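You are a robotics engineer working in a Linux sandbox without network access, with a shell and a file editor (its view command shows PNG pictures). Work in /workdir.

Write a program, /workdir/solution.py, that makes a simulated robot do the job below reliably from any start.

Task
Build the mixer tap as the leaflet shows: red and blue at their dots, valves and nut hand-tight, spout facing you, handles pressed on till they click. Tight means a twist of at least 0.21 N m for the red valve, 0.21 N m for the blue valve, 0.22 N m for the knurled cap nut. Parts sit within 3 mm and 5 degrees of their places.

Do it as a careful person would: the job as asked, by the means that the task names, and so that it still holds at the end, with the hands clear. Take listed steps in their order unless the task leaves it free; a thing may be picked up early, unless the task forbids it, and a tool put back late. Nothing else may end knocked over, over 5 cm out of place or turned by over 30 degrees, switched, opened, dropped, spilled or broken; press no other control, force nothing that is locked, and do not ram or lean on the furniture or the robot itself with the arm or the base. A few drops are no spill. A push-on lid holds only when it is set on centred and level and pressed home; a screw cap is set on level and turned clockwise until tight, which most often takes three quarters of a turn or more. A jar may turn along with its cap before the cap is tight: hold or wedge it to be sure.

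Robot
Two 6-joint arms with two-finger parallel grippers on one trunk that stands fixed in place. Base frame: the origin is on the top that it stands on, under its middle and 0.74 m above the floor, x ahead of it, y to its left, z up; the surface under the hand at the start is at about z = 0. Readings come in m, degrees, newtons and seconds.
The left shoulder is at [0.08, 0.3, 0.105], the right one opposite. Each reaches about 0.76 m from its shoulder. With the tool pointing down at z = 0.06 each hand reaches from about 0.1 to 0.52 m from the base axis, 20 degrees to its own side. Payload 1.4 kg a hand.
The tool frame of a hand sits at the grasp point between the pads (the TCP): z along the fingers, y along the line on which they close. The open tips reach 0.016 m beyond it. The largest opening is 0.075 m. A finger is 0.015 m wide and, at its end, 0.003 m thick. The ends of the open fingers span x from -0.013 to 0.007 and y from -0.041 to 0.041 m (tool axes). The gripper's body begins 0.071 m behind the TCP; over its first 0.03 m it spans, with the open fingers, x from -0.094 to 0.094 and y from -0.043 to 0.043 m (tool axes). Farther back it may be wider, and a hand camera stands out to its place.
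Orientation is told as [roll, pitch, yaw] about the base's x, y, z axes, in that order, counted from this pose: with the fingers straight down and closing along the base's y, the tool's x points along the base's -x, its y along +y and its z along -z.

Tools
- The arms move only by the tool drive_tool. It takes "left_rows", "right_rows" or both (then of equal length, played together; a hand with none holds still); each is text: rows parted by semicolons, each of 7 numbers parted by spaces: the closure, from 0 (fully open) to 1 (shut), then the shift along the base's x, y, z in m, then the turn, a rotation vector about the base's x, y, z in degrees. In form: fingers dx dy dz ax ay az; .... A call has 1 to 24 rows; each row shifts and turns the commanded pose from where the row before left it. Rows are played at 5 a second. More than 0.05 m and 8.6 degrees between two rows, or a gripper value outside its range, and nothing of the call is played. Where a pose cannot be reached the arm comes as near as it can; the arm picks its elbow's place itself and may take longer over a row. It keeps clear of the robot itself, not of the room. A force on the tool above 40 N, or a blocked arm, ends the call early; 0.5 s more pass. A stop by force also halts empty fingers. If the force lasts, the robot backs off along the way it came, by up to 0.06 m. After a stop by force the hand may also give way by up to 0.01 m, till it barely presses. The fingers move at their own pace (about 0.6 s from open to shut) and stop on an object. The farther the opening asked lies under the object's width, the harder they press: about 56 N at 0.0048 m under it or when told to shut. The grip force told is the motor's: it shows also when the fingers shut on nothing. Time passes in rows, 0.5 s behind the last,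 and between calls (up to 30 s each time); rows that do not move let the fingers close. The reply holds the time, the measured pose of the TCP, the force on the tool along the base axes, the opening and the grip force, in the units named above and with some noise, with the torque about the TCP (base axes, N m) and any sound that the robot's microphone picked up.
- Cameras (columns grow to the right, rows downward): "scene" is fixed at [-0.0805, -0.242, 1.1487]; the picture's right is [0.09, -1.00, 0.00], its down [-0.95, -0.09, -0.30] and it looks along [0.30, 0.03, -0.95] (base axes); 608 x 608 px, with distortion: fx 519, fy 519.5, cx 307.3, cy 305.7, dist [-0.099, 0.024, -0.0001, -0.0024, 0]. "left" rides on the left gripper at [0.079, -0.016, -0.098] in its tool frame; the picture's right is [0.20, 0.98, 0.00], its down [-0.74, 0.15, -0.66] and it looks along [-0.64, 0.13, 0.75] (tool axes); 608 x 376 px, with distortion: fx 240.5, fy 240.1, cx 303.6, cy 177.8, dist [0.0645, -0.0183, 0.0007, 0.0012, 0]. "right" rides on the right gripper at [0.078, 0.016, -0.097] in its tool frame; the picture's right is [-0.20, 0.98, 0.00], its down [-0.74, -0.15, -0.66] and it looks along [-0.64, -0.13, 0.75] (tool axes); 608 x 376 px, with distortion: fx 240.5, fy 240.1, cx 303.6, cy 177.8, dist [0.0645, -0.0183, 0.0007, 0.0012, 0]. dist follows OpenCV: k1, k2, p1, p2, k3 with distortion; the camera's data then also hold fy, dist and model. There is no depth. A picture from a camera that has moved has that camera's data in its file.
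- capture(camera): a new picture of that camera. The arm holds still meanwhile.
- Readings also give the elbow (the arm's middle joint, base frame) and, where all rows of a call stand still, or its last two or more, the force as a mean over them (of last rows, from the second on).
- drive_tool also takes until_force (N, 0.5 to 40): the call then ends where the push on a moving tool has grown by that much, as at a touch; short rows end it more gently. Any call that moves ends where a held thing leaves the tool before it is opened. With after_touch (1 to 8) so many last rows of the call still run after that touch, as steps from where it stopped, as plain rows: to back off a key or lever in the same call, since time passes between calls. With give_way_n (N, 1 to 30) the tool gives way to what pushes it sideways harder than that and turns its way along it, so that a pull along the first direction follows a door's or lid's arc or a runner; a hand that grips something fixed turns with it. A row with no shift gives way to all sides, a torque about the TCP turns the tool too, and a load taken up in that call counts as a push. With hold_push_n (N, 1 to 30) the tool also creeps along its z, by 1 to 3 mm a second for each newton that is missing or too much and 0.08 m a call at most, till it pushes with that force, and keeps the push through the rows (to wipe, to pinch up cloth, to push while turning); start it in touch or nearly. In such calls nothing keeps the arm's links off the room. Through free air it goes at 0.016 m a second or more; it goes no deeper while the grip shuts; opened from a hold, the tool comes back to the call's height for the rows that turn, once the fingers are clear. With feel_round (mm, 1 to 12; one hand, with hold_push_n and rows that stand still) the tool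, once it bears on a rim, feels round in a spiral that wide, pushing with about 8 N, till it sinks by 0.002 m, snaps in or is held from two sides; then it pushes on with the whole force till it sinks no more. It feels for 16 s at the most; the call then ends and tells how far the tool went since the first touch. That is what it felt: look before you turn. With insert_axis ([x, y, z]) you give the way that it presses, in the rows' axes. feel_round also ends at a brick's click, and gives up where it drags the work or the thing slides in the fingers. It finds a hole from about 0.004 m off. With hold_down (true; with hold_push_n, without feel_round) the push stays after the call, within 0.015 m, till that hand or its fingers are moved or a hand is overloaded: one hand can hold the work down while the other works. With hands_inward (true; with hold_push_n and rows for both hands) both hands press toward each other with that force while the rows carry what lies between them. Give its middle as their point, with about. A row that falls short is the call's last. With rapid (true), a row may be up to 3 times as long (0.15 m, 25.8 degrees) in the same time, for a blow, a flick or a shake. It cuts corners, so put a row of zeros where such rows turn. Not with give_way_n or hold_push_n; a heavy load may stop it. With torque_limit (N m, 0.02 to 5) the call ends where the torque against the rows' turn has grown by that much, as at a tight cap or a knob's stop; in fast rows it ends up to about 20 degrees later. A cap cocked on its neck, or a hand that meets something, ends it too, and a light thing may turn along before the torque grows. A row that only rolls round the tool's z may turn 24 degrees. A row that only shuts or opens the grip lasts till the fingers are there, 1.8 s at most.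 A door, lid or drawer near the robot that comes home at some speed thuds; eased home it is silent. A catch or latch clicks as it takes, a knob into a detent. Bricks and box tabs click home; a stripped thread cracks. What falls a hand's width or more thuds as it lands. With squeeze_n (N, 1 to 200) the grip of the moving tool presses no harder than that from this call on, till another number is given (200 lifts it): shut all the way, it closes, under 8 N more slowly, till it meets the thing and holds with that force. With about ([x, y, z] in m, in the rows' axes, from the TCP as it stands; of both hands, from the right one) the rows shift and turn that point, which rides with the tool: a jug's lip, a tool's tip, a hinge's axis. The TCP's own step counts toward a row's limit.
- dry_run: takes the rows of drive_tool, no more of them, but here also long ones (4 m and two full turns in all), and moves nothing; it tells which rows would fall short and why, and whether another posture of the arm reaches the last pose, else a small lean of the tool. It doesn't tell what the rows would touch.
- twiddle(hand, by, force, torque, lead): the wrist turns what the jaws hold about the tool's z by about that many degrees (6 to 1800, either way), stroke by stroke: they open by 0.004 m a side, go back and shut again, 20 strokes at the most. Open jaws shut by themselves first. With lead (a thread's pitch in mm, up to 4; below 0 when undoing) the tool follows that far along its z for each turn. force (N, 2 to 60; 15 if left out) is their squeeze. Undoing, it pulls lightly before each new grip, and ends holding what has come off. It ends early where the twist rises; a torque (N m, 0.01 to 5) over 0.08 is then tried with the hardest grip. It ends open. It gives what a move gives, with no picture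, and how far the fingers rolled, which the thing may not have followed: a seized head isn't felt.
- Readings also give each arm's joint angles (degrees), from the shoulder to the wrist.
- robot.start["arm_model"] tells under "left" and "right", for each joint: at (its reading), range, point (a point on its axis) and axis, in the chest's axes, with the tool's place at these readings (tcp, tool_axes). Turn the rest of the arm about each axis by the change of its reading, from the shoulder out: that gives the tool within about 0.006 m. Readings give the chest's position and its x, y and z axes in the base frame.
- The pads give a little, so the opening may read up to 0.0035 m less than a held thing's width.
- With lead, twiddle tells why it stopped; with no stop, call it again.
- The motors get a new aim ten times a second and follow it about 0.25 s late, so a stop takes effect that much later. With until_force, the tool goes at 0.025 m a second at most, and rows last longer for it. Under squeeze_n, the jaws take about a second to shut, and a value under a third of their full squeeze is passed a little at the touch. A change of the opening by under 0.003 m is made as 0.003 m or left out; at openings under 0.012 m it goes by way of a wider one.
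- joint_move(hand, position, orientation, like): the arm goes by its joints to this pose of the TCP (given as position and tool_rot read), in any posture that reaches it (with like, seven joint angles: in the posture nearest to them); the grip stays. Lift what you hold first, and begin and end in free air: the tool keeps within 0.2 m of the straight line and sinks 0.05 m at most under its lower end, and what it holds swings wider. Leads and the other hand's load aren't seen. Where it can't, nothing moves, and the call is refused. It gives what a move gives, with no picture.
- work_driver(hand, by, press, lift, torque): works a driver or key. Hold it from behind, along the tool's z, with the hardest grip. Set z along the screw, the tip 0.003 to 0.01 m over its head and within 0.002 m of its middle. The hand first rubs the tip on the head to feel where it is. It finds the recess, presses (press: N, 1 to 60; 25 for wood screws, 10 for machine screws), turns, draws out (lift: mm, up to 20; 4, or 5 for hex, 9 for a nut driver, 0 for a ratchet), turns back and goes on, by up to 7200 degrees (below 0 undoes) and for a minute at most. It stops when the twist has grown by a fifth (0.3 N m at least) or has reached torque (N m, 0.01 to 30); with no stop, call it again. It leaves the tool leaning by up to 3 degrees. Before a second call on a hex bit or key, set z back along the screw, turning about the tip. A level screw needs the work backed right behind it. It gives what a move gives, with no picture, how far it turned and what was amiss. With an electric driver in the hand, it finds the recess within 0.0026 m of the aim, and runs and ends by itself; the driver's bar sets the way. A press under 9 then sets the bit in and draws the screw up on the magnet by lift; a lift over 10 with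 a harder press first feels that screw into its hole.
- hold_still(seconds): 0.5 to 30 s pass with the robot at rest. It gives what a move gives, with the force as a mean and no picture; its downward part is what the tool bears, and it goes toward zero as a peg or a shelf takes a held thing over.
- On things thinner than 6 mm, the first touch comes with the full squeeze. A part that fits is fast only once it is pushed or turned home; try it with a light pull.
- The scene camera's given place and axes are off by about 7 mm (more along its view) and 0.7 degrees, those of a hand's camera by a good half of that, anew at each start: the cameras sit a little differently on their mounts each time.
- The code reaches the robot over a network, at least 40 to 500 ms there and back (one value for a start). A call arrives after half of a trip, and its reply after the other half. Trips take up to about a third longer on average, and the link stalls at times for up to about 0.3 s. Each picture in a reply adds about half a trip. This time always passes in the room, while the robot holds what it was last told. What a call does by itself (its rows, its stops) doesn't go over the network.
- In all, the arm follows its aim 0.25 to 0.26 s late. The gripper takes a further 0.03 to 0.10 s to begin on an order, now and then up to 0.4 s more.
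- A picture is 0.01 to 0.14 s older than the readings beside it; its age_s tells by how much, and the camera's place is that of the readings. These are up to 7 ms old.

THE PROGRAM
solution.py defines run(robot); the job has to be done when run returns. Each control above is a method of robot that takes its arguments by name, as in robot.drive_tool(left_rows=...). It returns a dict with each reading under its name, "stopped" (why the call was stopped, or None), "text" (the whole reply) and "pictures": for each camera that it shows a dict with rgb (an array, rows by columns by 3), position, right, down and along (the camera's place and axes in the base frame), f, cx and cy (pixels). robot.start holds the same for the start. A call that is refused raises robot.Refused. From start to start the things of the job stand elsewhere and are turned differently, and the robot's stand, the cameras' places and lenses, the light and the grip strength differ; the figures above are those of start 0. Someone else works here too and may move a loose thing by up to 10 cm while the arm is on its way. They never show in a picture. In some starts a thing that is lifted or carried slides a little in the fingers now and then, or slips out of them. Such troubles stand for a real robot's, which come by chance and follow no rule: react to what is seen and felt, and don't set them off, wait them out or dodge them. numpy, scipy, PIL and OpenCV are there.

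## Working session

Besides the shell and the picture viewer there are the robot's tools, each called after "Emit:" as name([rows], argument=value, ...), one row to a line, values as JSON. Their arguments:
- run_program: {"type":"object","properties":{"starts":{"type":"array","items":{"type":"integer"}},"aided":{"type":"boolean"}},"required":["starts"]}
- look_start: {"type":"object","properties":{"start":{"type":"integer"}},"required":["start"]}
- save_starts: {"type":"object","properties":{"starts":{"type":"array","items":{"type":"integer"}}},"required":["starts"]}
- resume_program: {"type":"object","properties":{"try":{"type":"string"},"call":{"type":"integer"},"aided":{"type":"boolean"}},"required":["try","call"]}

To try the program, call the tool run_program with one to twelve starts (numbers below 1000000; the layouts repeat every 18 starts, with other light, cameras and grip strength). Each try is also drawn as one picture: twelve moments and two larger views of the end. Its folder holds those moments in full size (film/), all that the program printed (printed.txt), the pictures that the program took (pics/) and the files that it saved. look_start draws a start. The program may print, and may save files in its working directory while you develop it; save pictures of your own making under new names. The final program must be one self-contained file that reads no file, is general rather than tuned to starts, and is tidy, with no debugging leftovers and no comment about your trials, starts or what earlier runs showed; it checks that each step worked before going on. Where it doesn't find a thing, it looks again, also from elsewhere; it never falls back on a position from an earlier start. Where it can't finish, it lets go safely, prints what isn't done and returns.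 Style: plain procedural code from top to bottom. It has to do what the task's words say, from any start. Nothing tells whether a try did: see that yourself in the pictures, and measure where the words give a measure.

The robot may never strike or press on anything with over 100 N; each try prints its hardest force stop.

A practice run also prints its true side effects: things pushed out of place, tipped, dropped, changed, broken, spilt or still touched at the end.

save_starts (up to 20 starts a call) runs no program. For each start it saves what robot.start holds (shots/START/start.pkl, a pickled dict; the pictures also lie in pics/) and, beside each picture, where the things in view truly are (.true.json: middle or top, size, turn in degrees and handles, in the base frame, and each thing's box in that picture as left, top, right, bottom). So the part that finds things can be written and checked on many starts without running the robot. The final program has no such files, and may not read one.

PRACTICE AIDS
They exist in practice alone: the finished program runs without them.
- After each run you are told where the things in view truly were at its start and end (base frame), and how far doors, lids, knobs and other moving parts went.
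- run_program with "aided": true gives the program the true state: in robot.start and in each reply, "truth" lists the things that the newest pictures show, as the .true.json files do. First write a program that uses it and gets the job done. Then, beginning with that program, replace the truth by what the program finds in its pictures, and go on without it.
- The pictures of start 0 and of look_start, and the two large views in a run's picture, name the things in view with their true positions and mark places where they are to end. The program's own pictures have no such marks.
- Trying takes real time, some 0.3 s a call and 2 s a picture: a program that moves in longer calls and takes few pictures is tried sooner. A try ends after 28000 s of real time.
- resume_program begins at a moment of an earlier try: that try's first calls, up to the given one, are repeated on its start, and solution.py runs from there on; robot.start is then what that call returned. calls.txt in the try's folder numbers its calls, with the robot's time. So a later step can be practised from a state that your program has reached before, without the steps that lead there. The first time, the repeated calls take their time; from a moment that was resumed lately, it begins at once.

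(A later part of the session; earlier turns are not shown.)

```bash
cd /workdir; cat src/e_calib.py src/f_find.py
```

```text
# ---------------------------------------------------------------- finding the tap, and the arm's errors

def colour_mask(view, colour):
    r, g, b = np.moveaxis(cv2.GaussianBlur(view.rgb, (0, 0), 0.8).astype(np.float32), 2, 0)
    if colour == "red":
        return (r > 2.0 * g + 8) & (r > 1.9 * b + 8) & (g < 1.6 * b + 15) & (view.free > 0)
    return (b > 1.7 * r + 10) & (b > 1.3 * g + 5) & (view.free > 0)


def blobs(mask, least=12):
    """The middle and the area in pixels of each patch of a mask."""
    _, _, stats, middles = cv2.connectedComponentsWithStats(mask.astype(np.uint8))
    keep = np.flatnonzero(stats[1:, 4] >= least) + 1
    return middles[keep], stats[keep, 4]


def patch_radius(view, uv, area, point):
    """The radius of a level disc at the point that would fill this many pixels."""
    corners = project(view, point + np.eye(3)) - project(view, point)
    return np.sqrt(area / np.pi / max(abs(np.linalg.det(corners[:2, :2])), 1e-6))


def tap_poses(view, red_ray, blue_ray):
    """Poses of the tap, a little tilted in all ways, that put its dots on these rays."""
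    tilts = motion(np.c_[grid(np.arange(-8, 8.1, 1), np.arange(-8, 8.1, 1)), np.zeros((289, 4))])
    red, blue = (ray / -(tilts[:, :3, 2] @ ray)[:, None] for ray in (red_ray, blue_ray))
    scale = length(DOTS[0] - DOTS[1]) / length(red - blue)[:, None]
    poses = tilts @ spin(2, azimuth(np.einsum("nji,nj->ni", tilts[:, :3, :3], red - blue)) - 90)
    poses[:, :3, 3] = origin(view.eye) + red * scale - carry(poses, DOTS[0])
    return poses


def find_tap(view):
    """Fits the tap where a red and a blue dot show at the right distance from each other."""
    dots = {}
    for colour in ("red", "blue"):
        dots[colour] = []
        for uv, area in zip(*blobs(colour_mask(view, colour))):
            point = on_level(view, uv, PLATE_TOP)[0]
            if 4 < patch_radius(view, uv, area, point) < 10:
                dots[colour].append((point, rays(view, uv)[0]))
    best = None
    for (red, red_ray), (blue, blue_ray) in itertools.product(dots["red"], dots["blue"]):
        if 55 < length(red - blue) < 105:
            pose, _ = best_pose(view, TAP, tap_poses(view, red_ray, blue_ray))
            found = fit([view], TAP, pose, [3, 3, 3, 5, 5, 5])
            note("tap", found.match, found.count, numbers(found.pose))  #D
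            if found.match > 0.5 and found.count > 120 and (best is None or found.match > best.match):
                best = found
    return best


def camera_slopes(q, errors):
    """The camera's poses, and how the world seems to move in them as each error grows."""
    eye = true_tool(q, errors) @ true_mount(errors)
    others = [true_tool(q, e) @ true_mount(e) for e in errors + 1e-3 * np.diag(ERROR_SPREAD)]
    return eye, np.stack([numbers(other @ inverse(eye)) for other in others], axis=-1) / 1e-3


def add_sighting(view, found):
    """Keeps where the camera stood by the tap's outline, and how surely."""
    to_pivot = shift(origin(found.pose) - found.x[3:])
    lever = np.stack([numbers(inverse(to_pivot) @ motion(x) @ to_pivot) for x in 1e-3 * np.eye(6)], 1) / 1e-3
    covariance = np.linalg.inv(lever.T @ found.information @ lever + 1e-3 * np.eye(6))
    covariance += np.diag([0.05, 0.05, 0.05, 0.25, 0.25, 0.25]) ** 2
    S.sightings.append((view.q, inverse(found.pose) @ view.eye, np.linalg.inv(np.linalg.cholesky(covariance))))


def solve_errors():
    """The arm's errors that best explain all sightings of the tap; returns their covariance."""
    q, eyes, weights = (np.array(column) for column in zip(*S.sightings))
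    for _ in range(5):
        eye, slopes = camera_slopes(q, S.errors)
        misses = (weights @ numbers(eyes @ inverse(eye))[..., None])[..., 0]
        trust = 1 / np.sqrt(1 + (length(misses) / max(4, 2 * np.median(length(misses)))) ** 2)
        rows = np.r_[(weights @ slopes * trust[:, None, None]).reshape(-1, 24), S.error_weights]
        wanted = np.r_[(misses * trust[:, None]).ravel(), S.error_weights @ ((S.error_prior - S.errors) / ERROR_SPREAD)]
        S.errors = S.errors + ERROR_SPREAD * np.linalg.lstsq(rows, wanted, rcond=None)[0]
    note("misses", length(misses), "\n errors", S.errors)  #D
    return np.linalg.inv(rows.T @ rows)


def measure_mount(views):
    """Finds how the camera sits on its mount from the outline of the open fingers."""
    still = Record(**vars(views[0]))
    still.image = np.median([view.image for view in views], axis=0).astype(np.float32)
    still.free, still.edges, still.eye = np.ones_like(still.free), None, np.eye(4)
    form = shape([line(*finger_points(still.opening, side, points), step=1.5)
                  for side in (1, -1) for points in (FINGER_BACK[:5], FINGER_PAD[:5])])
    still.edges = cv2.GaussianBlur(edge_map(still), (0, 0), 1.5)
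    offsets = grid(np.arange(-8, 8.1, 0.8), np.arange(-8, 8.1, 0.8), np.arange(-15, 15.1, 1.5))
    nominal = inverse(CAMERA_MOUNT)
    pose, _ = best_pose(still, form, shift(offsets) @ nominal)
    found = fit([still], form, pose, ERROR_SPREAD[18:], pivot=np.eye(4), prior=nominal)
    note("mount", found.match, found.count, -found.x)  #D
    if found.match < 0.5:
        return False
    S.error_prior[18:] = numbers(inverse(motion(found.x)))
    scaled = found.information / 4 * np.outer(ERROR_SPREAD[18:], ERROR_SPREAD[18:])
    S.error_weights[18:, 18:] = np.linalg.cholesky(scaled + np.eye(6)).T
    return True


def lookouts():
    """Joint angles, high over the table, from which the hand may take a picture."""
    azimuths, out, height, lean, bank, roll = grid(
        np.arange(-90, 91, 15), (100, 160, 220, 280, 340, 400, 460), (150, 190, 230), (-8, 3, 14, 25, 36),
        (-14, 0, 14), (-100, -50, 0, 50, 100)).T
    poses = spin(2, azimuths) @ shift(np.c_[out, 0 * out, height]) @ spin(1, -lean) @ spin(0, bank) @ spin(2, roll) @ DOWN
    poses = shift(origin(arm_foot(S.errors))) @ poses
    q = joints_for(poses)
    keep = (joint_margin(q) > 6) & (abs(q[:, 0]) < 75) & ((bank == 0) | (np.arange(len(q)) % 7 == 0))
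    return q[keep][arm_room(q[keep], hand_balls(75)[::2], obstacles()).min(1) > 25]


def in_sight(q, points):
    """Which points the camera would see past the fingers from each of these joint angles, and from how far."""
    eyes = true_tool(q) @ true_mount(S.errors)
    local = carry(inverse(eyes), points)
    free = cv2.erode(S.open_view.free, np.ones((21, 21), np.uint8), borderValue=0)
    return sample(free, pixels(S.open_view, local), cv2.INTER_NEAREST) > 0, length(local), eyes


def raise_hands():
    """Lifts both hands clear of everything; the left one then stays out of the way."""
    rows = {}
    for side, swing in (("left", 15), ("right", 0)):
        start = np.delete(S.reading[side + "_joint angles"], 2)
        begin = forward(start)
        poses = [shift(origin(begin) + [out, 0, up]) @ attitude(start[0], lean)
                 for out, up, lean in ((0, 14, 1), (2, 30, 6), (4, 50, 13), (0, 72, 20), (-15, 95, 25), (-40, 110, 27))]
        path = [start, *backward(np.array(poses))]
        path += [path[-1] + [swing * share, 0, 0, 0, 0, 0] for share in (0.33, 0.67, 1, 1)]
        rows[side + "_rows"] = ";".join(row_texts(path, 0))
    take_reading(S.robot.drive_tool(**rows))
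    if S.reading["stopped"]:
        raise Failed("the hands could not be raised")


def first_sight_of_tap():
    for out, height, lean, swing in [(*place, swing) for place in ((190, 205, 17), (270, 205, 18))
                                     for swing in (15, -8, 38)]:
        goal = backward(spin(2, swing) @ shift([out, 0, height]) @ attitude(0, lean))
        path = joint_line(S.q, goal)
        play(np.r_[path, path[-1:], path[-1:]])
        view = look()
        found = find_tap(view)
        if found:
            add_sighting(view, found)
            S.foot_guess = S.foot_guess - origin(found.pose) * [1, 1, 0]
            return view
    raise Failed("the tap was not found")


def calibrate():
    """Finds the tap and looks at it from many postures to learn where the hand truly is."""
    S.foot_guess, S.errors, S.sightings = origin(ARM_FOOT), np.zeros(24), []
    S.error_prior, S.error_weights = np.zeros(24), np.eye(24)
    S.open_view = first_sight_of_tap()
    views = [S.open_view]
    covariance = solve_errors()
    q = lookouts()
    marks = np.r_[DOTS, [[x, y, PLATE_TOP] for x in (-27, 27) for y in (-100, -40, 40, 100)],
                  [[0, 76, BOSS_TOP], [0, -76, BOSS_TOP], [0, 0, STUD_TOP]]]
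    seen, distance, eyes = in_sight(q, marks)
    clear_dots = np.array([not hidden(DOTS, origin(eye), TAP.solids, -7).any() for eye in eyes])
    steep = (eyes[:, 2, 3] - PLATE_TOP) / distance[:, :2].max(1) > 0.55
    q = q[seen[:, :2].all(1) & (seen.mean(1) > 0.75) & (distance[:, :2].max(1) < 310) & clear_dots & steep]
    slopes = camera_slopes(q, S.errors)[1] / np.array([0.1, 0.1, 0.1, 0.4, 0.4, 0.4])[:, None]
    note("calibration views", len(q))  #D
    while len(S.sightings) < 12 and len(views) < 24 and len(q):
        gain = np.linalg.slogdet(np.eye(6) + slopes @ covariance @ np.swapaxes(slopes, 1, 2))[1]
        strain = abs(q - S.q).max(1)
        best = np.argmax(gain - strain * (0.4 if len(S.sightings) < 2 else 0.012) - 99 * (strain < 15))
        goal, q, slopes = q[best], np.delete(q, best, 0), np.delete(slopes, best, 0)
        if not try_travel(goal):
            continue
        views.append(look())
        found = find_tap(views[-1])
        if found:
            add_sighting(views[-1], found)
            covariance = solve_errors()
        if len(views) == 5 and measure_mount(views):
            covariance = solve_errors()
    if len(S.sightings) < 7 or not measure_mount(views):
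        raise Failed("the hand's camera could not be calibrated")
    solve_errors()
    for view in views:
        pose_view(view)
    return views


# ---------------------------------------------------------------- finding the loose things

MAP_X, MAP_Y = np.arange(-360, 301, 2.0), np.arange(-350, 401, 2.0)
NEAR = shift(grid(*[np.arange(-4.5, 4.6, 1.5)] * 2, [0]))


def tones(rgb):
    """Redness, blueness and brightness on a log scale, counted from the table's."""
    r, g, b = np.moveaxis(np.log(rgb + np.float32(6)), -1, 0)
    return np.stack([r - g, b - g, g], axis=-1) - S.table_tone


def has_colour(rgb, colour):
    red, blue, light = np.moveaxis(tones(rgb), -1, 0)
    plain = blue - red > 0.27
    return {"plain": plain, "grey": (blue - red > 0.36) & (light < 0.3) & (light > -0.7) & (blue > 0.2),
            "white": plain & (light > 0.1), "black": light < -0.55,
            "red": (red > 0.3) & (blue > -0.05), "blue": (blue > 0.55) & (red < -0.3),
            "brass": (blue < -0.2) | (light > 0.4)}[colour]


def uncovered(view, solids):
    """The free part of a picture without what these cylinders cover."""
    free = view.free.copy()
    circle = rim(1, 0)[:, :2]
    for solid in solids:
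        across = circle @ np.linalg.svd((solid[3:6] - solid[:3])[None])[2][1:] * (solid[6] + 2)
        local = carry(inverse(view.eye), np.r_[solid[:3] + across, solid[3:6] + across])
        if local[:, 2].max() > 20:
            cv2.fillConvexPoly(free, cv2.convexHull(pixels(view, local).clip(-3000, 3000).astype(np.int32)), 0)
    return free


def table_map(views):
    """The table from above: at each place the middle one of the colours that the pictures show there."""
    places = grid(MAP_X, MAP_Y, [8])
    layers = np.full((len(views), len(places), 3), np.inf, np.float32)
    for layer, view in zip(layers, views):
        uv = project(view, places)
        seen = (sample(uncovered(view, TAP_SOLIDS), uv, cv2.INTER_NEAREST) > 0) & (length(places - origin(view.eye)) < 430)
        layer[seen] = sample(view.rgb, uv[seen])
    count = np.isfinite(layers[..., 0]).sum(0)
    layers.sort(axis=0)
    middle = np.nan_to_num(layers[np.maximum(count - 1, 0) // 2, np.arange(len(places))], posinf=0)
    return middle.reshape(len(MAP_X), len(MAP_Y), 3), (count > 0).reshape(len(MAP_X), len(MAP_Y))


def find_slab(evidence, half, yaws, border=(8, 8, 8)):
    """The pose of the rectangle that is most marked on the map inside and least along its border."""
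    reach = int(max(half) / 2) + 12
    offsets = grid(*[np.arange(-reach, reach + 1) * 2.0] * 2, [0])
    best, best_score = None, 0.0
    for yaw in yaws:
        x, y, _ = carry(spin(2, -yaw), offsets).T
        inside = (abs(x) < half[0]) & (abs(y) < half[1])
        around = (x > -half[0] - border[0]) & (x < half[0] + border[1]) & (abs(y) < half[1] + border[2]) & ~inside
        kernel = (inside / inside.sum() - around / around.sum()).reshape(2 * reach + 1, -1)
        scores = cv2.filter2D(evidence.astype(np.float32), -1, kernel, borderType=cv2.BORDER_CONSTANT)
        i, j = np.unravel_index(scores.argmax(), scores.shape)
        if scores[i, j] > best_score:
            best, best_score = shift([MAP_X[i], MAP_Y[j], 0]) @ spin(2, yaw), scores[i, j]
    note("slab", half, best_score, numbers(best))  #D
    return best if best_score > 0.4 else None


def circle_seeds(view, free, radii, height):
    """Where level circles of these radii and this height may lie, by the votes of the picture's edges."""
    field = edge_map(view)
    strength = length(field) * free
    rows, columns = np.nonzero(strength > 0.25)
    angle = np.arctan2(field[rows, columns, 1], field[rows, columns, 0]) / 2
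    uv = np.c_[columns, rows]
    if len(uv) == 0:
        return np.zeros((0, 3))
    points = on_level(view, uv, height)
    along = on_level(view, uv + np.c_[-np.sin(angle), np.cos(angle)], height) - points
    weights = strength[rows, columns] * np.minimum(length(along), 3) * (length(points - origin(view.eye)) < 400)
    normal = np.cross(unit(along), UP)
    votes = sum(np.histogram2d(*(points + way * r * normal)[:, :2].T, (MAP_X, MAP_Y), weights=weights)[0]
                for r in radii for way in (1, -1))
    votes = cv2.GaussianBlur(votes, (0, 0), 0.7)
    peaks = np.argwhere((votes == cv2.dilate(votes, np.ones((7, 7)))) & (votes > 0.12 * sum(radii)))
    peaks = peaks[np.argsort(-votes[tuple(peaks.T)])[:60]]
    return np.c_[MAP_X[peaks[:, 0]] + 1, MAP_Y[peaks[:, 1]] + 1, np.full(len(peaks), height)]


def colour_seeds(view, free, colour, height, smallest, largest):
    mask = has_colour(cv2.GaussianBlur(view.rgb, (0, 0), 0.8), colour) & (free > 0)
    points = [(on_level(view, uv, height)[0], uv, area) for uv, area in zip(*blobs(mask))]
    return [point for point, uv, area in points if smallest < patch_radius(view, uv, area, point) < largest]


def paint_share(view, sort, pose):
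    """How much of a thing's marked points shows the colours that it should."""
    shares = []
    for colour, points in sort.paint:
        uv = project(view, carry(pose, points))
        uv = uv[is_free(view, uv)]
        shares.append(has_colour(sample(view.rgb, uv), colour).mean() if len(uv) else 0.7)
    return np.mean(shares)


def judge(view, sort, poses, spread, hiding):
    """Fits a thing at the best of some poses and scores how well the picture bears it out."""
    pose = max((best_pose(view, sort.form, NEAR @ pose, hiding) for pose in poses), key=lambda best: best[1])[0]
    found = fit([view], sort.form, pose, spread, shift(carry(pose, sort.middle)), hiding, reaches=(3, 2, 1.5, 1.5))
    return scored(view, sort, found, hiding)


def scored(view, sort, found, hiding):
    points, ways = seen_outline(view, sort.form, found.pose, hiding)
    found.share = len(points) / max(len(outline(sort.form, origin(inverse(found.pose) @ view.eye))[0]), 1)
    found.score = 0.0
    if len(points) > 7:
        found.score = edge_scores(view, points, ways) * min(0.25 + paint_share(view, sort, found.pose), 1)
    return found


def lying(point, level, yaws):
    """Poses of a part on its side with this level of its axis at the point."""
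    return shift(point) @ spin(2, yaws) @ spin(1, 90) @ shift([0, 0, -level])


def supports(point):
    """The heights at which a thing could rest at this place."""
    if not (MAP_X[0] < point[0] < MAP_X[-1] and MAP_Y[0] < point[1] < 337) or distances(point, S.leaflet).min() < 0:
        return []
    levels = [0]
    for item in S.things:
        if item.kind.name in SLABS:
            outside = (abs(carry(inverse(item.pose), point)[:2]) - SLABS[item.kind.name]).max()
            if outside < 6:
                levels = levels[:int(outside > -12)] + [item.kind.height]
    return levels


def guesses(view, free, sort):
    """Groups of poses, one group for each place in the picture where such a thing may be."""
    groups = []
    for support in sort.supports:
        if sort.name.endswith("valve"):
            found = [lying(point, 25, np.arange(0, 360, 12))
                     for point in colour_seeds(view, free, sort.colour, support + 15.3, 9, 30)]
            found += [[shift(point - 25 * UP)] for point in colour_seeds(view, free, sort.colour, support + 25, 9, 30)]
        elif sort.name.endswith("handle"):
            found = [shift(point - 28 * UP) @ spin(2, np.arange(0, 90, 8))
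                     for point in colour_seeds(view, free, sort.colour, support + 28, 4, 12)]
        else:
            found = [shift(point - sort.top * UP) @ spin(2, np.arange(0, 360, 7 if sort.symmetry else 360))
                     for point in circle_seeds(view, free, sort.radii, support + sort.top)]
        groups += [poses for poses in found if support in supports(carry(poses[0], sort.middle))][:4]
    pegs = [carry(item.pose, [x, y, PEG_SEAT]) for item in S.things if item.kind is TRAY for x, y, _ in PEGS]
    return groups + [[shift(peg)] for peg in pegs if sort.height < 6 and is_free(view, project(view, peg))]


def agreement(views, sort, pose, hiding):
    """Fits a thing in all pictures that should show it; returns its mean pose and its mean score."""
    middle = carry(pose, sort.middle)
    views = sorted((v for v in views if is_free(v, project(v, middle))), key=lambda v: length(origin(v.eye) - middle))
    finds = [(v, judge(v, sort, [pose], [4, 4, 8, 4, 4, 2], hiding)) for v in views[:8]]
    finds = [(found, found.share**2 * (150 / max(length(origin(v.eye) - middle), 150)) ** 2)
             for v, found in finds if found.share > 0.4]
    if not finds:
        return pose, 0.0
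    scores, weights = np.array([found.score for found, _ in finds]), np.array([weight for _, weight in finds])
    pivot = shift(middle)
    moves = numbers(inverse(pivot) @ np.array([found.pose for found, _ in finds]) @ inverse(pose) @ pivot)
    move = np.average(moves, axis=0, weights=weights * np.maximum(scores, 0.01) ** 4)
    return pivot @ motion(move) @ inverse(pivot) @ pose, scores @ weights / (weights.sum() + 0.05)


def candidates(views, sort):
    """The poses at which the pictures may show a thing of this kind, with their scores, the likeliest first."""
    hiding = screens()
    finds = [judge(view, sort, poses, [3, 3, 8, 4, 4, 2], hiding)
             for view in views for poses in guesses(view, uncovered(view, hiding), sort)]
    finds = sorted((f for f in finds if f.score > 0.15 and f.share > 0.45), key=lambda f: -f.score * min(f.share, 0.8))
    poses = []
    for found in finds:
        if all(length(carry(found.pose, sort.form.solids[-1, 3:6]) - carry(p, sort.form.solids[-1, 3:6])) > 9 for p in poses):
            poses.append(found.pose)
    return sorted((agreement(views, sort, pose, hiding) for pose in poses[:7]), key=lambda c: -c[1])


def find_furnishings(views):
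    """Finds the leaflet, the tray, the spout's rest and the near edge of the other kit on a map of the table."""
    picture, seen = table_map(views)
    S.table_tone = S.table_tone + np.median(tones(picture[seen]), axis=0)
    leaflet = find_slab(has_colour(picture, "white") & seen, (8, 215), np.arange(-20, 21), (10, 0, 12))
    if leaflet is not None:
        S.leaflet = leaflet_blocks(leaflet, 222)
    grey = has_colour(picture, "grey") & seen
    S.things = [item for item in S.things if item.kind.name not in SLABS]
    for sort, yaws in ((TRAY, np.arange(-45, 46)), (REST, np.arange(0, 180, 2))):
        pose = find_slab(grey, SLABS[sort.name], yaws)
        if pose is not None:
            S.things.append(thing(sort, pose))
            grey &= (distances(grid(MAP_X, MAP_Y, [0]), blocks_of(S.things[-1])[-1:]) > 8).reshape(grey.shape)
    other = cv2.morphologyEx((has_colour(picture, "plain") | ~seen).astype(np.uint8), cv2.MORPH_OPEN, np.ones((5, 5)))
    places = grid(MAP_X[::4], MAP_Y[::4], [0])[other[::4, ::4].ravel() > 0]
    places = places[(abs(places[:, 1] - 342) < 22) & (abs(places[:, 0]) < 200)]
    slabs = [b for item in S.things if item.kind.name in SLABS for b in blocks_of(item)]
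    S.clutter = [pillar(place, 5, 55) for place in places[distances(places, S.leaflet + slabs).min(1) > 14]]


def add_things(views, sort, count):
    """Notes up to so many things of a kind that the pictures show and that aren't known yet."""
    added = []
    for pose, score in candidates(views, sort) if count else []:
        middle = carry(pose, sort.middle)
        known = [carry(item.pose, item.kind.middle) for item in S.things if item.kind.name not in SLABS]
        if score > sort.least and len(added) < count and all(length(middle - other) > 22 for other in known):
            added.append(thing(sort, pose))
            S.things.append(added[-1])
            S.clutter = [b for b in S.clutter if distances(np.array([*b[:2], 0]), blocks_of(added[-1])).min() > 12]
            note("found", sort.name, score, numbers(pose))  #D
    return added


def survey(centre, radius, most):
    """Pictures that show each place on the table within the radius twice."""
    cells = grid(np.arange(-340, 281, 35), np.arange(-335, 331, 35), [20])
    foot = origin(arm_foot(S.errors))
    cells = cells[(length((cells - centre)[:, :2]) < radius) & (length(cells - foot) > 100) & (length(cells - foot) < 660)
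                  & (cells[:, 0] > foot[0] - 30) & (distances(cells, ROOM + S.leaflet).min(1) > 0)]
    q = lookouts()
    seen, distance, eyes = in_sight(q, cells)
    seen &= (distance < 380) & ((eyes[:, 2, 3, None] - 20) / distance > 0.6)
    useful = seen.sum(1) > 0.2 * seen.sum(1).max()
    q, seen, eyes = q[useful], seen[useful], eyes[useful]
    seen &= ~np.array([hidden(cells, origin(eye), TAP_SOLIDS, -8) for eye in eyes])
    need, chosen, views = np.full(len(cells), 2), [], []
    while len(chosen) < most and (seen @ need**2).max() > 1:
        best = np.argmax(seen @ need**2)
        chosen.append(q[best])
        need = np.maximum(need - seen[best], 0)
        seen[abs(q - q[best]).max(1) < 25] = False
    while chosen:
        if try_travel(chosen.pop(np.argmin([abs(goal - S.q).max() for goal in chosen]))):
            views.append(look())
    return views
```

```bash
cd /workdir; cat src/g_plan.py src/h_handle.py
```

```text
# ---------------------------------------------------------------- choosing a grasp

def grasp(grip, lean):
    """The pose of the tool in the frame of the part that it holds."""
    level, _, reach = grip
    corner = 0.5 + 2.5 * np.clip(lean / 30, -1, 1) * (reach < 4)
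    return shift([0, 0, level]) @ attitude(0, lean) @ shift([-corner, 0, reach - FINGER_TIP])


def pose_costs(poses, rise, opening, blocks):
    """How awkward it is to come down by so much to each of these poses of the tool; infinite where it can't be."""
    q = joints_for(poses)
    high = joints_for(shift(rise * UP) @ poses)
    margin = np.minimum(joint_margin(q), joint_margin(high))
    stretch = np.nan_to_num(np.minimum(q[:, 2], high[:, 2]))
    costs = np.full(len(poses), np.inf)
    good = np.flatnonzero((margin > 5) & (stretch > 30))
    if len(good):
        balls = hand_balls(opening)
        balls[:, 3] += np.clip((-balls[:, 2] - 10) / 16, 0, 4)
        room = arm_room(q[good], balls, blocks)
        costs[good] = (np.where(room.min(1) > -0.6, 0, np.inf) + (np.clip(1 - room / 7, 0, 2) ** 2).sum(1) * 4
                       + np.clip(1 - margin[good] / 20, 0, 1) * 2 + np.clip(1 - stretch[good] / 60, 0, 1) * 3
                       + (q[good, 5] / 130) ** 2 + ((q[good, 4] - 90) / 50) ** 2)
    return costs


def place_costs(poses, rise, grip, blocks):
    return pose_costs(poses, rise, grip[1] + 8, blocks) + ((172 - tilt(poses)) / 25) ** 2


def nearby(blocks, point, radius=520):
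    return [b for b, gap in zip(blocks, distances(point, blocks)) if gap < (radius if b[7] > 150 else 190)]


def level_frame(pose):
    """The same pose, turned about its own axis until its y axis is level."""
    return pose @ spin(2, azimuth(pose[2, :2])) if 20 < tilt(pose) < 160 else pose


def grasp_plans(item, pose, goals, rise, grips, coming=()):
    """Ways to take a part from a pose and bring it to one of the goal poses, the easiest first."""
    sort = item.kind
    headings = np.arange(45, 360, 90) if sort.symmetry == 4 else np.arange(0, 360, 10)
    frame = pose if sort.symmetry else level_frame(pose)
    blocks = obstacles(item) + list(coming)
    own = [blocks_of(thing(sort, p))[1:] * (sort.symmetry == 1) for p in (pose, goals[0])]
    there, here = nearby(blocks, origin(pose)) + own[0], nearby(blocks, origin(goals[0])) + own[1]
    plans = []
    for (rank, grip), lean in itertools.product(enumerate(grips), np.arange(-175, 180, 5)):
        holds = spin(2, headings) @ grasp(grip, lean)
        picks = frame @ holds
        steep, bank = 180 - tilt(picks), np.degrees(np.arcsin(abs(picks[:, 2, 1])))
        usable = (steep < 62) & (bank < 22) & (180 - tilt(goals @ holds[:, None]).max(1) < 75)
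        if not usable.any():
            continue
        holds, picks, gaps = holds[usable], picks[usable], (5.5, 3)
        cost = np.array([pose_costs(picks, 45, grip[1] + 2 * gap, there) + 6 / gap for gap in gaps])
        gap = np.take(gaps, cost.argmin(0))
        cost = cost.min(0) + (steep[usable] / 45) ** 2 + (bank[usable] / 12) ** 2 + 2.5 * rank
        choices = np.argsort(cost)[:len(cost) if sort.symmetry == 1 else 1]
        for i in choices[np.isfinite(cost[choices])]:
            total = cost[i] + place_costs(goals @ holds[i], rise, grip, here)
            if np.isfinite(total.min()):
                plans.append(Record(cost=total.min(), item=item, grip=grip, gap=gap[i], pick=picks[i],
                                    goal=goals[total.argmin()], lean=lean))
    return sorted(plans, key=lambda plan: plan.cost)


def free_spots(item, coming=()):
    """Places on the table, well apart, where there is room to put a part down and to take it anew."""
    spots = grid(np.arange(-240, 161, 20), np.arange(-280, 281, 20), [0])
    room = distances(spots, obstacles(item)[1:] + list(coming)).min(1)
    reach = length(spots - origin(arm_foot(S.errors)))
    costs = np.clip(100 - room, 0, None) + 0.25 * abs(reach - 320) + 0.05 * length(spots - origin(item.pose))
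    chosen = []
    for i in np.argsort(costs):
        if room[i] > 48 and len(chosen) < 6 and all(length(spots[i] - other) > 65 for other in chosen):
            chosen.append(spots[i])
    return chosen


def fitting_plans(item, pose, job, coming=()):
    """Ways to take a part from a pose straight to its place on the tap."""
    grips = item.kind.grips[:2 if item.kind.height < 6 else 1]
    return grasp_plans(item, pose, goal_poses(job), hover_height(job), grips, coming)


def moving_plans(item, job, coming=()):
    """Ways to put a part down elsewhere, such that it can go from there to its place."""
    sort, rests, plans = item.kind, [], []
    for spot in free_spots(item, coming):
        yaws = bearing(spot) + 180 + np.array([0, -35, 35, -75, 75])
        poses = shift(spot) @ spin(2, yaws[:1]) if tilt(item.pose) < 40 else lying(
            spot + sort.form.solids[:, 6].max() * UP, sort.middle[2], yaws)
        rests += [(plan.cost, pose) for pose in poses for plan in fitting_plans(item, pose, job, coming)[:1]]
    for later, pose in sorted(rests, key=lambda rest: rest[0])[:6]:
        for plan in grasp_plans(item, item.pose, pose @ spin(2, np.arange(0, 360, 10)), 40, sort.grips)[:1]:
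            plan.cost += later
            plans.append(plan)
    return sorted(plans, key=lambda plan: plan.cost)


# ---------------------------------------------------------------- taking and putting down

def settle(pose, point, across, up, tries):
    """Glides to a pose again and again until a point of the tool is this near its place."""
    for _ in range(tries):
        glide(pose)
        off = carry(tool(), point) - carry(pose, point)
        note("  settle", off)  #D
        if length(off[:2]) < across and abs(off[2]) < up:
            return


def lower(depth, give, step=3.0):
    """Lowers the held part by this much, unless it lags by more than give; returns how far it sank."""
    def height():
        return (tool() @ S.hold)[2, 3]

    top, asked = height(), 0.0
    while top - height() < depth - 0.6 and asked - (top - height()) < give:
        way = min(step, depth - (top - height()) + 0.8)
        nudge(-way * UP, 4.1)
        asked += way
        note("  lower", asked, top - height(), S.reading["right_force"])  #D
        check_hold()
    return top - height()


def forget(item):
    S.lost_at = carry(item.pose, item.kind.middle)
    S.things = [other for other in S.things if other is not item]


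def inspect(item, spread):
    """Measures a loose thing from where the hand is; fails if it is not there."""
    view, sort = look(), item.kind
    turn = 1.5 if tilt(item.pose) < 15 else 3
    pivot = shift(carry(item.pose, sort.middle))
    starts = shift(grid((-4, 4), (-4, 4), [0])) @ item.pose if spread > 3 else [item.pose]
    if sort.symmetry and spread > 3:
        starts = [pivot @ spin(2, yaw) @ inverse(pivot) @ start for start in starts for yaw in (0, -8, 8)]
    found = judge(view, sort, starts, [turn, turn, 8, spread, spread, spread / 2], screens(item))
    note("inspect", sort.name, found.score, found.match, found.share, origin(found.pose) - origin(item.pose), found.x)  #D
    keep(view, "inspect", [(sort.name, found.pose)])  #D
    if found.score < 0.2 or found.share < 0.3:
        forget(item)
        raise Failed("the %s is no longer where it was" % sort.name)
    item.pose = found.pose


def check_hold():
    if S.held and S.opening < 2.5:
        S.held.pose = tool() @ S.hold
        forget(S.held)
        S.held = None
        raise Failed("a part slipped out of the fingers")


def grip_frame(view):
    """A frame in the held part, between the pads, with y across them and x level."""
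    frame = view.tool @ shift(carry(S.hold, S.grip[0] * UP))
    return frame @ spin(1, azimuth(np.array([frame[2, 2], frame[2, 0]])))


def measure_hold(view):
    """Measures how the part sits between the fingers."""
    sort, pivot = S.held.kind, grip_frame(view)
    slips = pivot @ shift(grid(np.arange(-2, 2.1), [0], np.arange(-8, 8.1))) @ inverse(pivot)
    starts = pivot @ spin(1, [0, -7, 7, -15, 15]) @ inverse(pivot) @ view.tool @ S.hold
    pose = max((best_pose(view, sort.form, slips @ start) for start in starts), key=lambda best: best[1])[0]
    found = fit([view], sort.form, pose, [1.5, 6, 2, 1, 0.3, 3], pivot, None, view.tool @ S.first_hold, (3, 2, 1.5, 1.5))
    found = scored(view, sort, found, None)
    note("hold", sort.name, found.score, found.match, found.x, S.opening)  #D
    keep(view, "hold", [(sort.name, found.pose)])  #D
    if found.match < 0.3 or abs(S.opening - S.grip[1]) > 6:
        raise Failed("the %s sits badly in the fingers" % sort.name)
    S.hold = inverse(view.tool) @ found.pose
    S.held.pose = found.pose


def shut_on(item, grip):
    """Shuts the fingers on a part; the pads bring it to their middle and square it."""
    hold = inverse(tool()) @ item.pose
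    point = carry(hold, grip[0] * UP)
    skew = np.cross(hold[:3, 2], unit(hold[:3, 2] * [1, 0, 1])) * (item.kind.height > 6)
    S.hold = S.first_hold = motion([*np.degrees(skew), point[0], 0, point[2]]) @ shift(-point) @ hold
    set_opening(0, squeeze_n=item.kind.squeeze)
    S.held, S.grip = item, grip
    note("gripped", S.opening, S.reading["right_gripper_force"], point)  #D
    check_hold()


def take(plan):
    """Takes a part as planned, after two looks from close by, and lifts it."""
    item, (level, width, _) = plan.item, plan.grip
    hold = inverse(plan.pick) @ item.pose
    point = carry(hold, level * UP)
    top = max(b[7] for b in blocks_of(item)[:1 if item.kind.symmetry == 1 else None])
    note("take", item.kind.name, "lean", plan.lean, "cost", plan.cost, plan.grip, plan.gap, joints_for(plan.pick))  #D
    set_opening(width + 2 * plan.gap)
    travel(joints_for(lifted(plan.pick, min(top + 38 - plan.pick[2, 3], 70))))
    inspect(item, 5)
    settle(lifted(item.pose @ inverse(hold), max(top + 19 - plan.pick[2, 3], 10) if top < 35 else 22), point, 2, 3, 2)
    inspect(item, 2)
    glide(lifted(item.pose @ inverse(hold), 5))
    settle(item.pose @ inverse(hold), point, 1.2, 0.7, 3)
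    shut_on(item, plan.grip)
    withdraw(40)
    check_hold()
    measure_hold(look())


def placing_pose(goals, rise):
    """The easiest pose of the tool that brings the part, as it is held, to one of the goals."""
    blocks = nearby(obstacles(), origin(goals[0]))
    for extra in (0, 2, 5, 10, 20):
        places = lifted(goals @ inverse(S.hold), extra)
        costs = place_costs(places, rise - extra, S.grip, blocks)
        if np.isfinite(costs.min()):
            return lifted(places[costs.argmin()], -extra)
    raise Failed("the %s can't be brought to its place as it is held" % S.held.kind.name)


def let_go(rise):
    S.held.pose = tool() @ S.hold
    S.held = None
    set_opening(min(S.opening + 9, 75))
    withdraw(rise)


def put_down(goals):
    """Sets the held part down gently on the table."""
    place = placing_pose(goals, 40)
    travel(joints_for(lifted(place, 40)))
    check_hold()
    measure_hold(look())
    place = placing_pose(goals, 40)
    settle(lifted(place, 6), np.zeros(3), 3, 3, 2)
    lower(12, 5)
    let_go(45)


def search(sort):
    """Looks for a missing part, first where one was lost and then all over the table."""
    centre = np.zeros(3) if S.lost_at is None else S.lost_at
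    for radius, most in ((120, 4), (260, 8), (1000, 14), (1000, 14))[2 * (S.lost_at is None):]:
        if add_things(survey(centre, radius, most), sort, 1):
            return
    raise Failed("the %s was not found" % sort.name)
```

```bash
cd /workdir; cat src/i_steps.py src/j_run.py; cat t.py; cat off.py; cat dev_truth.py; cat runs/LAY
```

```text
# ---------------------------------------------------------------- putting parts on the tap

def step(name, site, seat, entry, clear, stop):
    """Heights of the part's foot: at its seat, where it meets its pin, over the pin's tip, and where it is let go."""
    return Record(kind=KINDS[name], site=np.array([*site, 0.0]), seat=seat, entry=entry, clear=clear, stop=stop)


POST = (0, 0)
STEPS = (
    [step("washer", at, SOCKET_TOP, BOSS_TOP, BOSS_TOP, SOCKET_TOP) for at in SOCKETS.values()]
    + [step(colour + " valve", at, 70.2, BOSS_TOP, BOSS_TOP, 74.3) for colour, at in SOCKETS.items()]
    + [step("shroud", at, PLATE_TOP, 89, 132, PLATE_TOP) for at in SOCKETS.values()]
    + [step("small ring", at, 108.2, 132, 132, 116) for at in SOCKETS.values()]
    + [step("large ring", POST, PLATE_TOP, POST_TOP, STUD_TOP, 72), step("spout", POST, 66.2, POST_TOP, STUD_TOP, 66.2),
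       step("large ring", POST, 115.7, POST_TOP, STUD_TOP, 115.7), step("nut", POST, 119.7, STUD_TOP, STUD_TOP, 123)]
    + [step(colour + " handle", at, 112.2, 132, 132, 118) for colour, at in SOCKETS.items()])


def part_pose(job, height, yaw=180):
    return shift(job.site + height * UP) @ spin(2, yaw)


def goal_poses(job):
    return part_pose(job, job.stop, [180] if job.kind.symmetry == 1 else np.arange(0, 360, 10))


def hover_height(job):
    return job.clear + 12 - job.stop


def assembly(without=None):
    """The outline of the tap with the parts that are on it."""
    forms = [(TAP, np.eye(4))] + [(item.kind.form, item.pose) for item in S.things if item.fitted and item is not without]
    return Record(
        edges=np.concatenate([np.c_[carry(p, f.edges[:, :3]), f.edges[:, 3:] @ p[:3, :3].T] for f, p in forms]),
        sides=np.concatenate([np.c_[carry(p, f.sides[:, :3]), f.sides[:, 3:6] @ p[:3, :3].T, f.sides[:, 6]] for f, p in forms]),
        solids=np.concatenate([moved_solids(f.solids, p) for f, p in forms]), creases=True)


def locate_tap(view, job, item):
    """Where the tap seems to be from here, by the arm's readings; the item may hide some of it."""
    form, hiding = assembly(item), moved_solids(item.kind.form.solids, item.pose)
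    pose, _ = best_pose(view, form, shift(grid(*[np.arange(-6, 6.1)] * 2, (-3, 0, 3))), hiding)
    found = fit([view], form, pose, [1.5, 1.5, 1.5, 3, 3, 2], shift(job.site + job.entry * UP), hiding, np.eye(4))
    note("tap", found.match, found.count, found.x)  #D
    keep(view, "tap", [("tap", found.pose)])  #D
    return found.pose if found.match > 0.4 and found.count > 40 else np.eye(4)


def sight(job):
    """Looks at the held part and the tap; returns where the tap seems to be."""
    check_hold()
    view = look()
    measure_hold(view)
    tap = locate_tap(view, job, S.held)
    assist(view, tap)  #D
    return tap


def held_pose(tap):
    """The held part's pose in the tap's frame."""
    return inverse(tap) @ tool() @ S.hold


def yaw_of(pose):
    return azimuth(np.array([pose[0, 0] + pose[1, 1], pose[1, 0] - pose[0, 1]]))


def line_up(job, tap, height, offset, across, tries):
    """Holds the part upright with its foot at this height over its place."""
    yaw = 180 if job.kind.symmetry == 1 else yaw_of(held_pose(tap))
    settle(tap @ shift(offset) @ part_pose(job, height, yaw) @ inverse(S.hold), origin(S.hold), across, 2, tries)


def insert(job):
    """Lowers the held part onto its pin or into its hole, and tries a little aside where it meets the edge."""
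    travel(joints_for(lifted(placing_pose(goal_poses(job), hover_height(job)), hover_height(job))))
    tap = sight(job)
    line_up(job, tap, job.clear + 6, np.zeros(3), 1.5, 2)
    ahead = unit((job.site - origin(tool() @ CAMERA_MOUNT)) * [1, 1, 0])
    inside = max(job.entry - 6, job.stop + 1.5)
    for along, aside in ((0, 0), (0, 0), (1, 0), (-1, 0), (2, 0), (-2, 0), (0, 1), (0, -1), (3, 0), (-3, 0)):
        offset = 1.1 * (along * ahead + aside * np.cross(UP, ahead))
        if job.clear > job.entry:
            line_up(job, tap, job.entry + 5, offset, 1.5, 2)
        tap = sight(job)
        line_up(job, tap, job.entry + 3, offset, 0.6, 4)
        note("peck", along, aside, origin(held_pose(tap)) - job.site - job.entry * UP)  #D
        lower(held_pose(tap)[2, 3] - max(inside - 2.5, job.stop - 1.5), 5)
        note("pecked", origin(held_pose(tap)) - job.site - job.entry * UP, "inside", inside - job.entry)  #D
        if held_pose(tap)[2, 3] < inside:
            break
        nudge(9 * UP)
    else:
        raise Failed("the %s did not go into its place" % job.kind.name)
    lower(held_pose(tap)[2, 3] - job.stop - 5, 7, 8)
    lower(held_pose(tap)[2, 3] - job.stop + 3 * (job.kind.height > 6), 6)
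    tap = sight(job)
    note("inserted", origin(held_pose(tap)) - job.site, tilt(held_pose(tap)))  #D
    S.held.fitted = True
    let_go(max(job.clear + FINGER_TIP + 10 - tool()[2, 3], 20))


def measure_fitted(job, item):
    """Measures how a part sits on the tap, and returns where the tap seems to be."""
    view, sort = look(), job.kind
    tap = locate_tap(view, job, item)
    hiding = moved_solids(assembly(item).solids, tap)
    yaw = yaw_of(item.pose)
    turns = spin(2, np.arange(-12, 12.1, 2) if sort.symmetry else [0])
    near = shift(grid(*[(-1, 0, 1)] * 2, [0]))
    poses = [best_pose(view, sort.form, ((tap @ near @ part_pose(job, z, yaw))[:, None] @ turns).reshape(-1, 4, 4), hiding)
             for z in np.arange(job.seat - 3, job.entry + 3, 1.0)]
    pose = max(poses, key=lambda best: best[1])[0]
    found = scored(view, sort, fit([view], sort.form, pose, [4, 4, 3, 0.7, 0.7, 1.5], None, hiding, None, (2, 1.5, 1.5)), hiding)
    item.pose = inverse(tap) @ found.pose
    note("fitted", sort.name, found.score, found.match, found.share, origin(item.pose) - job.site - job.seat * UP, "tilt", tilt(item.pose), "yaw", yaw_of(item.pose))  #D
    keep(view, "fitted", [(sort.name, found.pose)])  #D
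    truth_of(item)  #D
    return tap


# ---------------------------------------------------------------- screwing and pressing

def plan_strokes(job, item):
    """The poses of the hand, on the part, between which it can turn it farthest."""
    grip, best = job.kind.grips[0], None
    headings = bearing(job.site) + np.arange(90, -106, -5)
    blocks = nearby(obstacles(item), job.site)
    for lean in (0, 5, 10, 15, 20, 26, 32, 40):
        poses = part_pose(job, (job.seat + job.stop) / 2, headings) @ grasp(grip, lean)
        good = np.isfinite(pose_costs(poses, 6, grip[1] + 12, blocks)) & (abs(joints_for(poses)[:, 5]) < 106)
        for usable, run_of in itertools.groupby(range(len(good)), good.__getitem__):
            places = list(run_of)
            if usable and len(places) > 7 and (best is None or len(places) - 0.4 * lean > best[0]):
                best = len(places) - 0.4 * lean, poses[places[0]], 5.0 * (len(places) - 4)
    if best is None:
        raise Failed("there is no room to turn the %s" % job.kind.name)
    return best[1:]


def turn(centre, angle, step, **options):
    """Turns the hand about an upright axis; counterclockwise from above."""
    angles = np.linspace(0, angle, int(abs(angle) / step) + 2)
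    path = joints_for(shift(centre) @ spin(2, angles) @ shift(-centre) @ tool())
    return play(path[:np.argmax(np.r_[np.isnan(path).any(1), True])], **options)


def tighten(centre):
    """Turns on by small steps, and tells whether the twist shows that the thread is tight."""
    twists = []
    for _ in range(8):
        turn(centre, -3, 4)
        twists.append(S.reading["right_moment"][2])
        note("twists", twists)  #D
        if len(twists) > 1 and min(twists[-2:]) > TIGHT:
            return True
    return False


TIGHT = 0.36


def screw_down(job, item):
    """Turns a part clockwise, stroke by stroke, until it is tight."""
    start, stroke = plan_strokes(job, item)
    grip = job.kind.grips[0]
    note("strokes", stroke, 180 - tilt(start), joints_for(start))  #D
    set_opening(grip[1] + 12)
    reach_above(start, job.kind.height - grip[0] + grip[2] + 10)
    for _ in range(int(2000 / stroke) + 2):
        tap = measure_fitted(job, item)
        centre = carry(tap, job.site)
        settle(tap @ start, np.zeros(3), 1, 1, 3)
        set_opening(0, squeeze_n=200)
        if abs(S.opening - grip[1]) > 4:
            raise Failed("the %s was not gripped" % job.kind.name)
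        nudge(-1.5 * UP)
        before = yaw_of(tool() @ DOWN)
        tight = not turn(centre, -stroke, 6, torque_limit=0.25) and tighten(centre)
        turned = (before - yaw_of(tool() @ DOWN) + 30) % 360 - 30
        note("stroke", turned, tight, S.opening, S.reading["right_moment"], origin(inverse(tap) @ tool()) - job.site)  #D
        set_opening(grip[1] + 12)
        if tight:
            withdraw(job.kind.height - grip[0] + grip[2] + 10)
            return
        turn(centre, turned, 7.5)
    raise Failed("the %s did not get tight" % job.kind.name)


def reach_above(pose, height):
    """Travels to a place over a pose of the tool, leaning outward if the arm needs that to get so high."""
    travel(joints_for(raised(pose, height)))


def press_home(job, item):
    """Presses on a handle's cap with the shut fingers until it clicks."""
    blocks = nearby(obstacles(item), job.site)
    top = origin(item.pose)[2] + job.kind.height
    poses = np.array([part_pose(job, top, bearing(job.site)) @ grasp((0, 0, 0), lean) for lean in range(10, 41, 5)])
    pose = poses[np.argmax(np.isfinite(pose_costs(poses, 10, 0, blocks)))]
    set_opening(0, squeeze_n=20)
    reach_above(pose, 25)
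    tap = measure_fitted(job, item)
    settle(lifted(tap @ pose, 4), FINGER_TIP * UP, 1, 2, 3)
    for _ in range(20):
        nudge(-3 * UP)
        note("press", carry(inverse(tap) @ tool(), FINGER_TIP * UP) - job.site, S.reading["right_force"], said())  #D
        if "click" in S.reading["text"] or S.reading["right_force"][2] > 34:
            break
    withdraw(45)
    set_opening(50)


# ---------------------------------------------------------------- the whole job

def loose(sort):
    return [item for item in S.things if item.kind is sort and not item.fitted]


def move_aside(plan):
    take(plan)
    put_down(plan.goal @ spin(2, np.arange(0, 360, 10)))


def prepare():
    """Moves the parts that can't go straight to their places, or that the growing tap would shield."""
    for item in [item for item in S.things if item.kind.name in KINDS and not item.fitted]:
        last = max(i for i, job in enumerate(STEPS) if job.kind is item.kind)
        coming = [b for job in STEPS[:last] for b in blocks_of(thing(job.kind, part_pose(job, job.seat)))]
        direct = [plan.cost for plan in fitting_plans(item, item.pose, STEPS[last], coming)] + [np.inf]
        note("prepare", item.kind.name, direct[0])  #D
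        if direct[0] > 9 and item.kind.height > 6:
            plans = moving_plans(item, STEPS[last], coming)
            if plans and plans[0].cost < direct[0] + 2:
                move_aside(plans[0])


def fetch(job):
    """Gets a part for the step into the hand, in a grasp that can bring it to its place."""
    for _ in range(3):
        if not loose(job.kind):
            search(job.kind)
        direct = sorted((plan for item in loose(job.kind) for plan in fitting_plans(item, item.pose, job)),
                        key=lambda plan: plan.cost)
        moves = [] if direct and direct[0].cost < 12 else moving_plans(loose(job.kind)[0], job)
        if direct and (not moves or direct[0].cost < moves[0].cost + 2):
            take(direct[0])
            return
        if moves:
            move_aside(moves[0])
    raise Failed("the %s can't be taken where it is" % job.kind.name)


def fit_part(job):
    fetch(job)
    item = S.held
    insert(job)
    measure_fitted(job, item)
    if job.kind.name.endswith(("valve", "nut")):
        screw_down(job, item)
        measure_fitted(job, item)
    if job.kind.name.endswith("handle"):
        press_home(job, item)
        measure_fitted(job, item)
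    item.pose = part_pose(job, job.seat, yaw_of(item.pose))


def get_ready(robot):
    """Finds the tap, learns the arm's errors and finds the parts."""
    S.robot, S.closure, S.held, S.lost_at, S.things, S.clutter = robot, 0.0, None, None, [], []
    S.unknown, S.leaflet, S.table_tone = 85, leaflet_blocks(shift([190, 0, 0]), 330), 0
    take_reading(robot.start)
    raise_hands()
    views = calibrate() + survey(np.zeros(3), 1000, 14)
    checkpoint("cal")  #D
    find_furnishings(views)
    for sort in KINDS.values():
        add_things(views, sort, sum(job.kind is sort for job in STEPS))
    S.unknown = 0
    checkpoint("det")  #D


exec(open('off.py').read())
LOG=io.StringIO()
for run in ('019_start5','010_start4','019_start10'):
  restore(run,'det');print(len(S.clutter))
  def move_aside(p): print('  move',p.item.kind.name,p.cost,p.grip,p.lean,origin(p.goal));p.item.pose=p.goal
  prepare()
# offline helpers: exec(open('off.py').read())
import mk,sys,json,glob
exec(compile(mk.core()+open('/workdir/dev_head.py').read(),'core','exec'))
from mont import mont
LOG=sys.stdout
def calls(run): return {c['n']:c for c in pickle.load(open(f'/workdir/runs/{run}/calls.pkl','rb'))}
def restore(run,name):
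    S.held=None;S.things=[];S.unknown=85;S.leaflet=leaflet_blocks(shift([190,0,0]),330);S.table_tone=0;S.clutter=[];S.lost_at=None
    n,d=Un(open(f'/workdir/runs/{run}/cp_{name}.pkl','rb')).load();vars(S).update(d);return n
def load_view(run,n,C=None):
    C=C or calls(run);k=n
    while 'right_position' not in C[k]['reply']: k-=1
    take_reading(C[k]['reply']);pic=dict(C[n]['reply']['pictures']['right']);fs=sorted(glob.glob(f'/workdir/runs/{run}/pics/*_right.png'),key=lambda f:int(f.split('/')[-1].split('_')[0]));sh=shots(C);pic['rgb']=cv2.imread(fs[len(fs)-len(sh)+sh.index(n)])[:,:,::-1]
    v=make_view(pic,S.q,S.opening);v.call=n;return v
def shots(C): return [n for n,c in C.items() if c['name']=='capture' and 'right' in c['reply']['pictures']]
def overlay(v,items,ctr=None,half=70,scale=4,gamma=.7,mask=False):
    im=((v.rgb/255.)**gamma*255).astype('uint8')
    if mask: im[v.free==0]//=2
    if ctr is None: o=np.zeros(2)
    else:
        m=np.clip(project(v,np.array(ctr,float)),-200,800).astype(int);o=m-half;im=np.pad(im,((400,600),(400,400),(0,0)))[o[1]+400:o[1]+400+2*half,o[0]+400:o[0]+400+2*half]
    im=cv2.resize(im,None,fx=scale,fy=scale,interpolation=cv2.INTER_CUBIC)
    for k,(form,pose,*scr) in enumerate(items):
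        for u in (project(v,seen_outline(v,form,pose,scr[0] if scr else None)[0])-o+.5)*scale-.5: cv2.circle(im,(int(round(u[0])),int(round(u[1]))),1 if scale>1.5 else 0,[(0,255,0),(255,0,255),(0,255,255),(255,255,0)][k%4],-1)
    return im
def kept(run,sel=lambda k:True,half=80,scale=2.5,cols=4,dots=True,out='v/a.png'):
    C=calls(run);ims=[];lab=[]
    for k in pickle.load(open(f'/workdir/runs/{run}/kept.pkl','rb')):
        if not sel(k): continue
        v=kept_view(run,k,C);items=[(assembly() if n=='tap' else KINDS[n].form,p) for n,p in k['items']]
        n,p=k['items'][0]
        ims.append(overlay(v,items*dots,None,scale=1.3)[:340] if n=='tap' and half<100 else overlay(v,items*dots,carry(p,[0,0,90] if n=='tap' else KINDS[n].middle),half,scale));lab.append('%d %s'%(k['call'],k['tag']))
    mont(ims,cols,out,lab)
def kept_view(run,k,C):
    S.errors=C[k['call']]['errors'];S.foot_guess=C[k['call']]['foot'];AK={**KINDS,'tray':TRAY,'rest':REST}
    S.things=[Record(kind=AK[n],pose=p,fitted=f) for n,p,f in k['things']];return load_view(run,k['call'],C)
def fit_dims(build,x0,obs,free=None,reaches=(4,3,2,1.5,1.5,1.2,1.2),sx=1.0):
    """obs: list of [view,pose,spread,hiding]; joint fit of dimensions and poses"""
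    x=np.array(x0,float);free=list(range(len(x))) if free is None else free;pri=[o[1] for o in obs]
    for reach in reaches:
        H=np.eye(len(free))/sx**2;g=(np.array(x0,float)-x)[free]/sx**2;form=build(x);res=[]
        for o,p0 in zip(obs,pri):
            v=o[0];f=fit([v],form,o[1],o[2],None,o[3],p0,(reach,reach));o[1]=f.pose
            P,W=seen_outline(v,form,f.pose,o[3])
            if len(P)<8: continue
            uv,n=normals(v,P,W);gap,w=nearest_edges(v,uv,n,reach);res+=list(gap[w>.5]);w=w/(1+(3*gap/reach)**2)/.6
            J=[]
            for i in free:
                y=x.copy();y[i]+=.002;Q=seen_outline(v,build(y),f.pose,o[3])[0]
                d=length(P[:,None]-Q[None]);k=d.argmin(1);J.append(((project(v,Q[k])-uv)*n).sum(1)/.002*(d.min(1)<.02))
            piv=shift(origin(f.pose));K=((project(v,carry(piv@motion(.01*np.eye(6))@inverse(piv),P))-uv)*n).sum(2)/.01
            J=np.array(J);A=np.linalg.inv((K*w)@K.T+np.diag(1/np.array(o[2],float)**2));B=(J*w)@K.T
            H+=(J*w)@J.T-B@A@B.T;g+=J@(w*gap)
        x[free]+=np.linalg.solve(H,g)
    print('dims',x,'sd',np.sqrt(np.diag(np.linalg.inv(H))),'median gap',np.median(np.abs(res)).round(2),len(res));return x
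NAMES={'black sealing washer':'washer','valve shroud':'shroud','small white ring':'small ring','large white ring':'large ring','swivel spout':'spout','red valve':'red valve','blue valve':'blue valve','red-capped handle':'red handle','blue-capped handle':'blue handle','knurled cap nut':'nut'}
def tap_in_base():
    f=origin(ARM_FOOT)-origin(arm_foot(S.errors));return np.array([348 if f[0]>323 else 298,round(f[1]/50)*50,0])
def truth_things(truth):
    out=[];tap=tap_in_base()
    for t in truth:
        if t['name'] in NAMES: out.append((NAMES[t['name']],np.array(t['centre'])*1e3-tap,t['yaw'],t['tilt'],np.array(t['foot_top_z'])*1e3))
    return out
008_start0
008_start1
010_start2
010_start3
010_start4
010_start6
010_start9
019_start10
019_start11
019_start12
019_start13
019_start14
019_start15
019_start16
019_start17
019_start5
019_start7
019_start8
```

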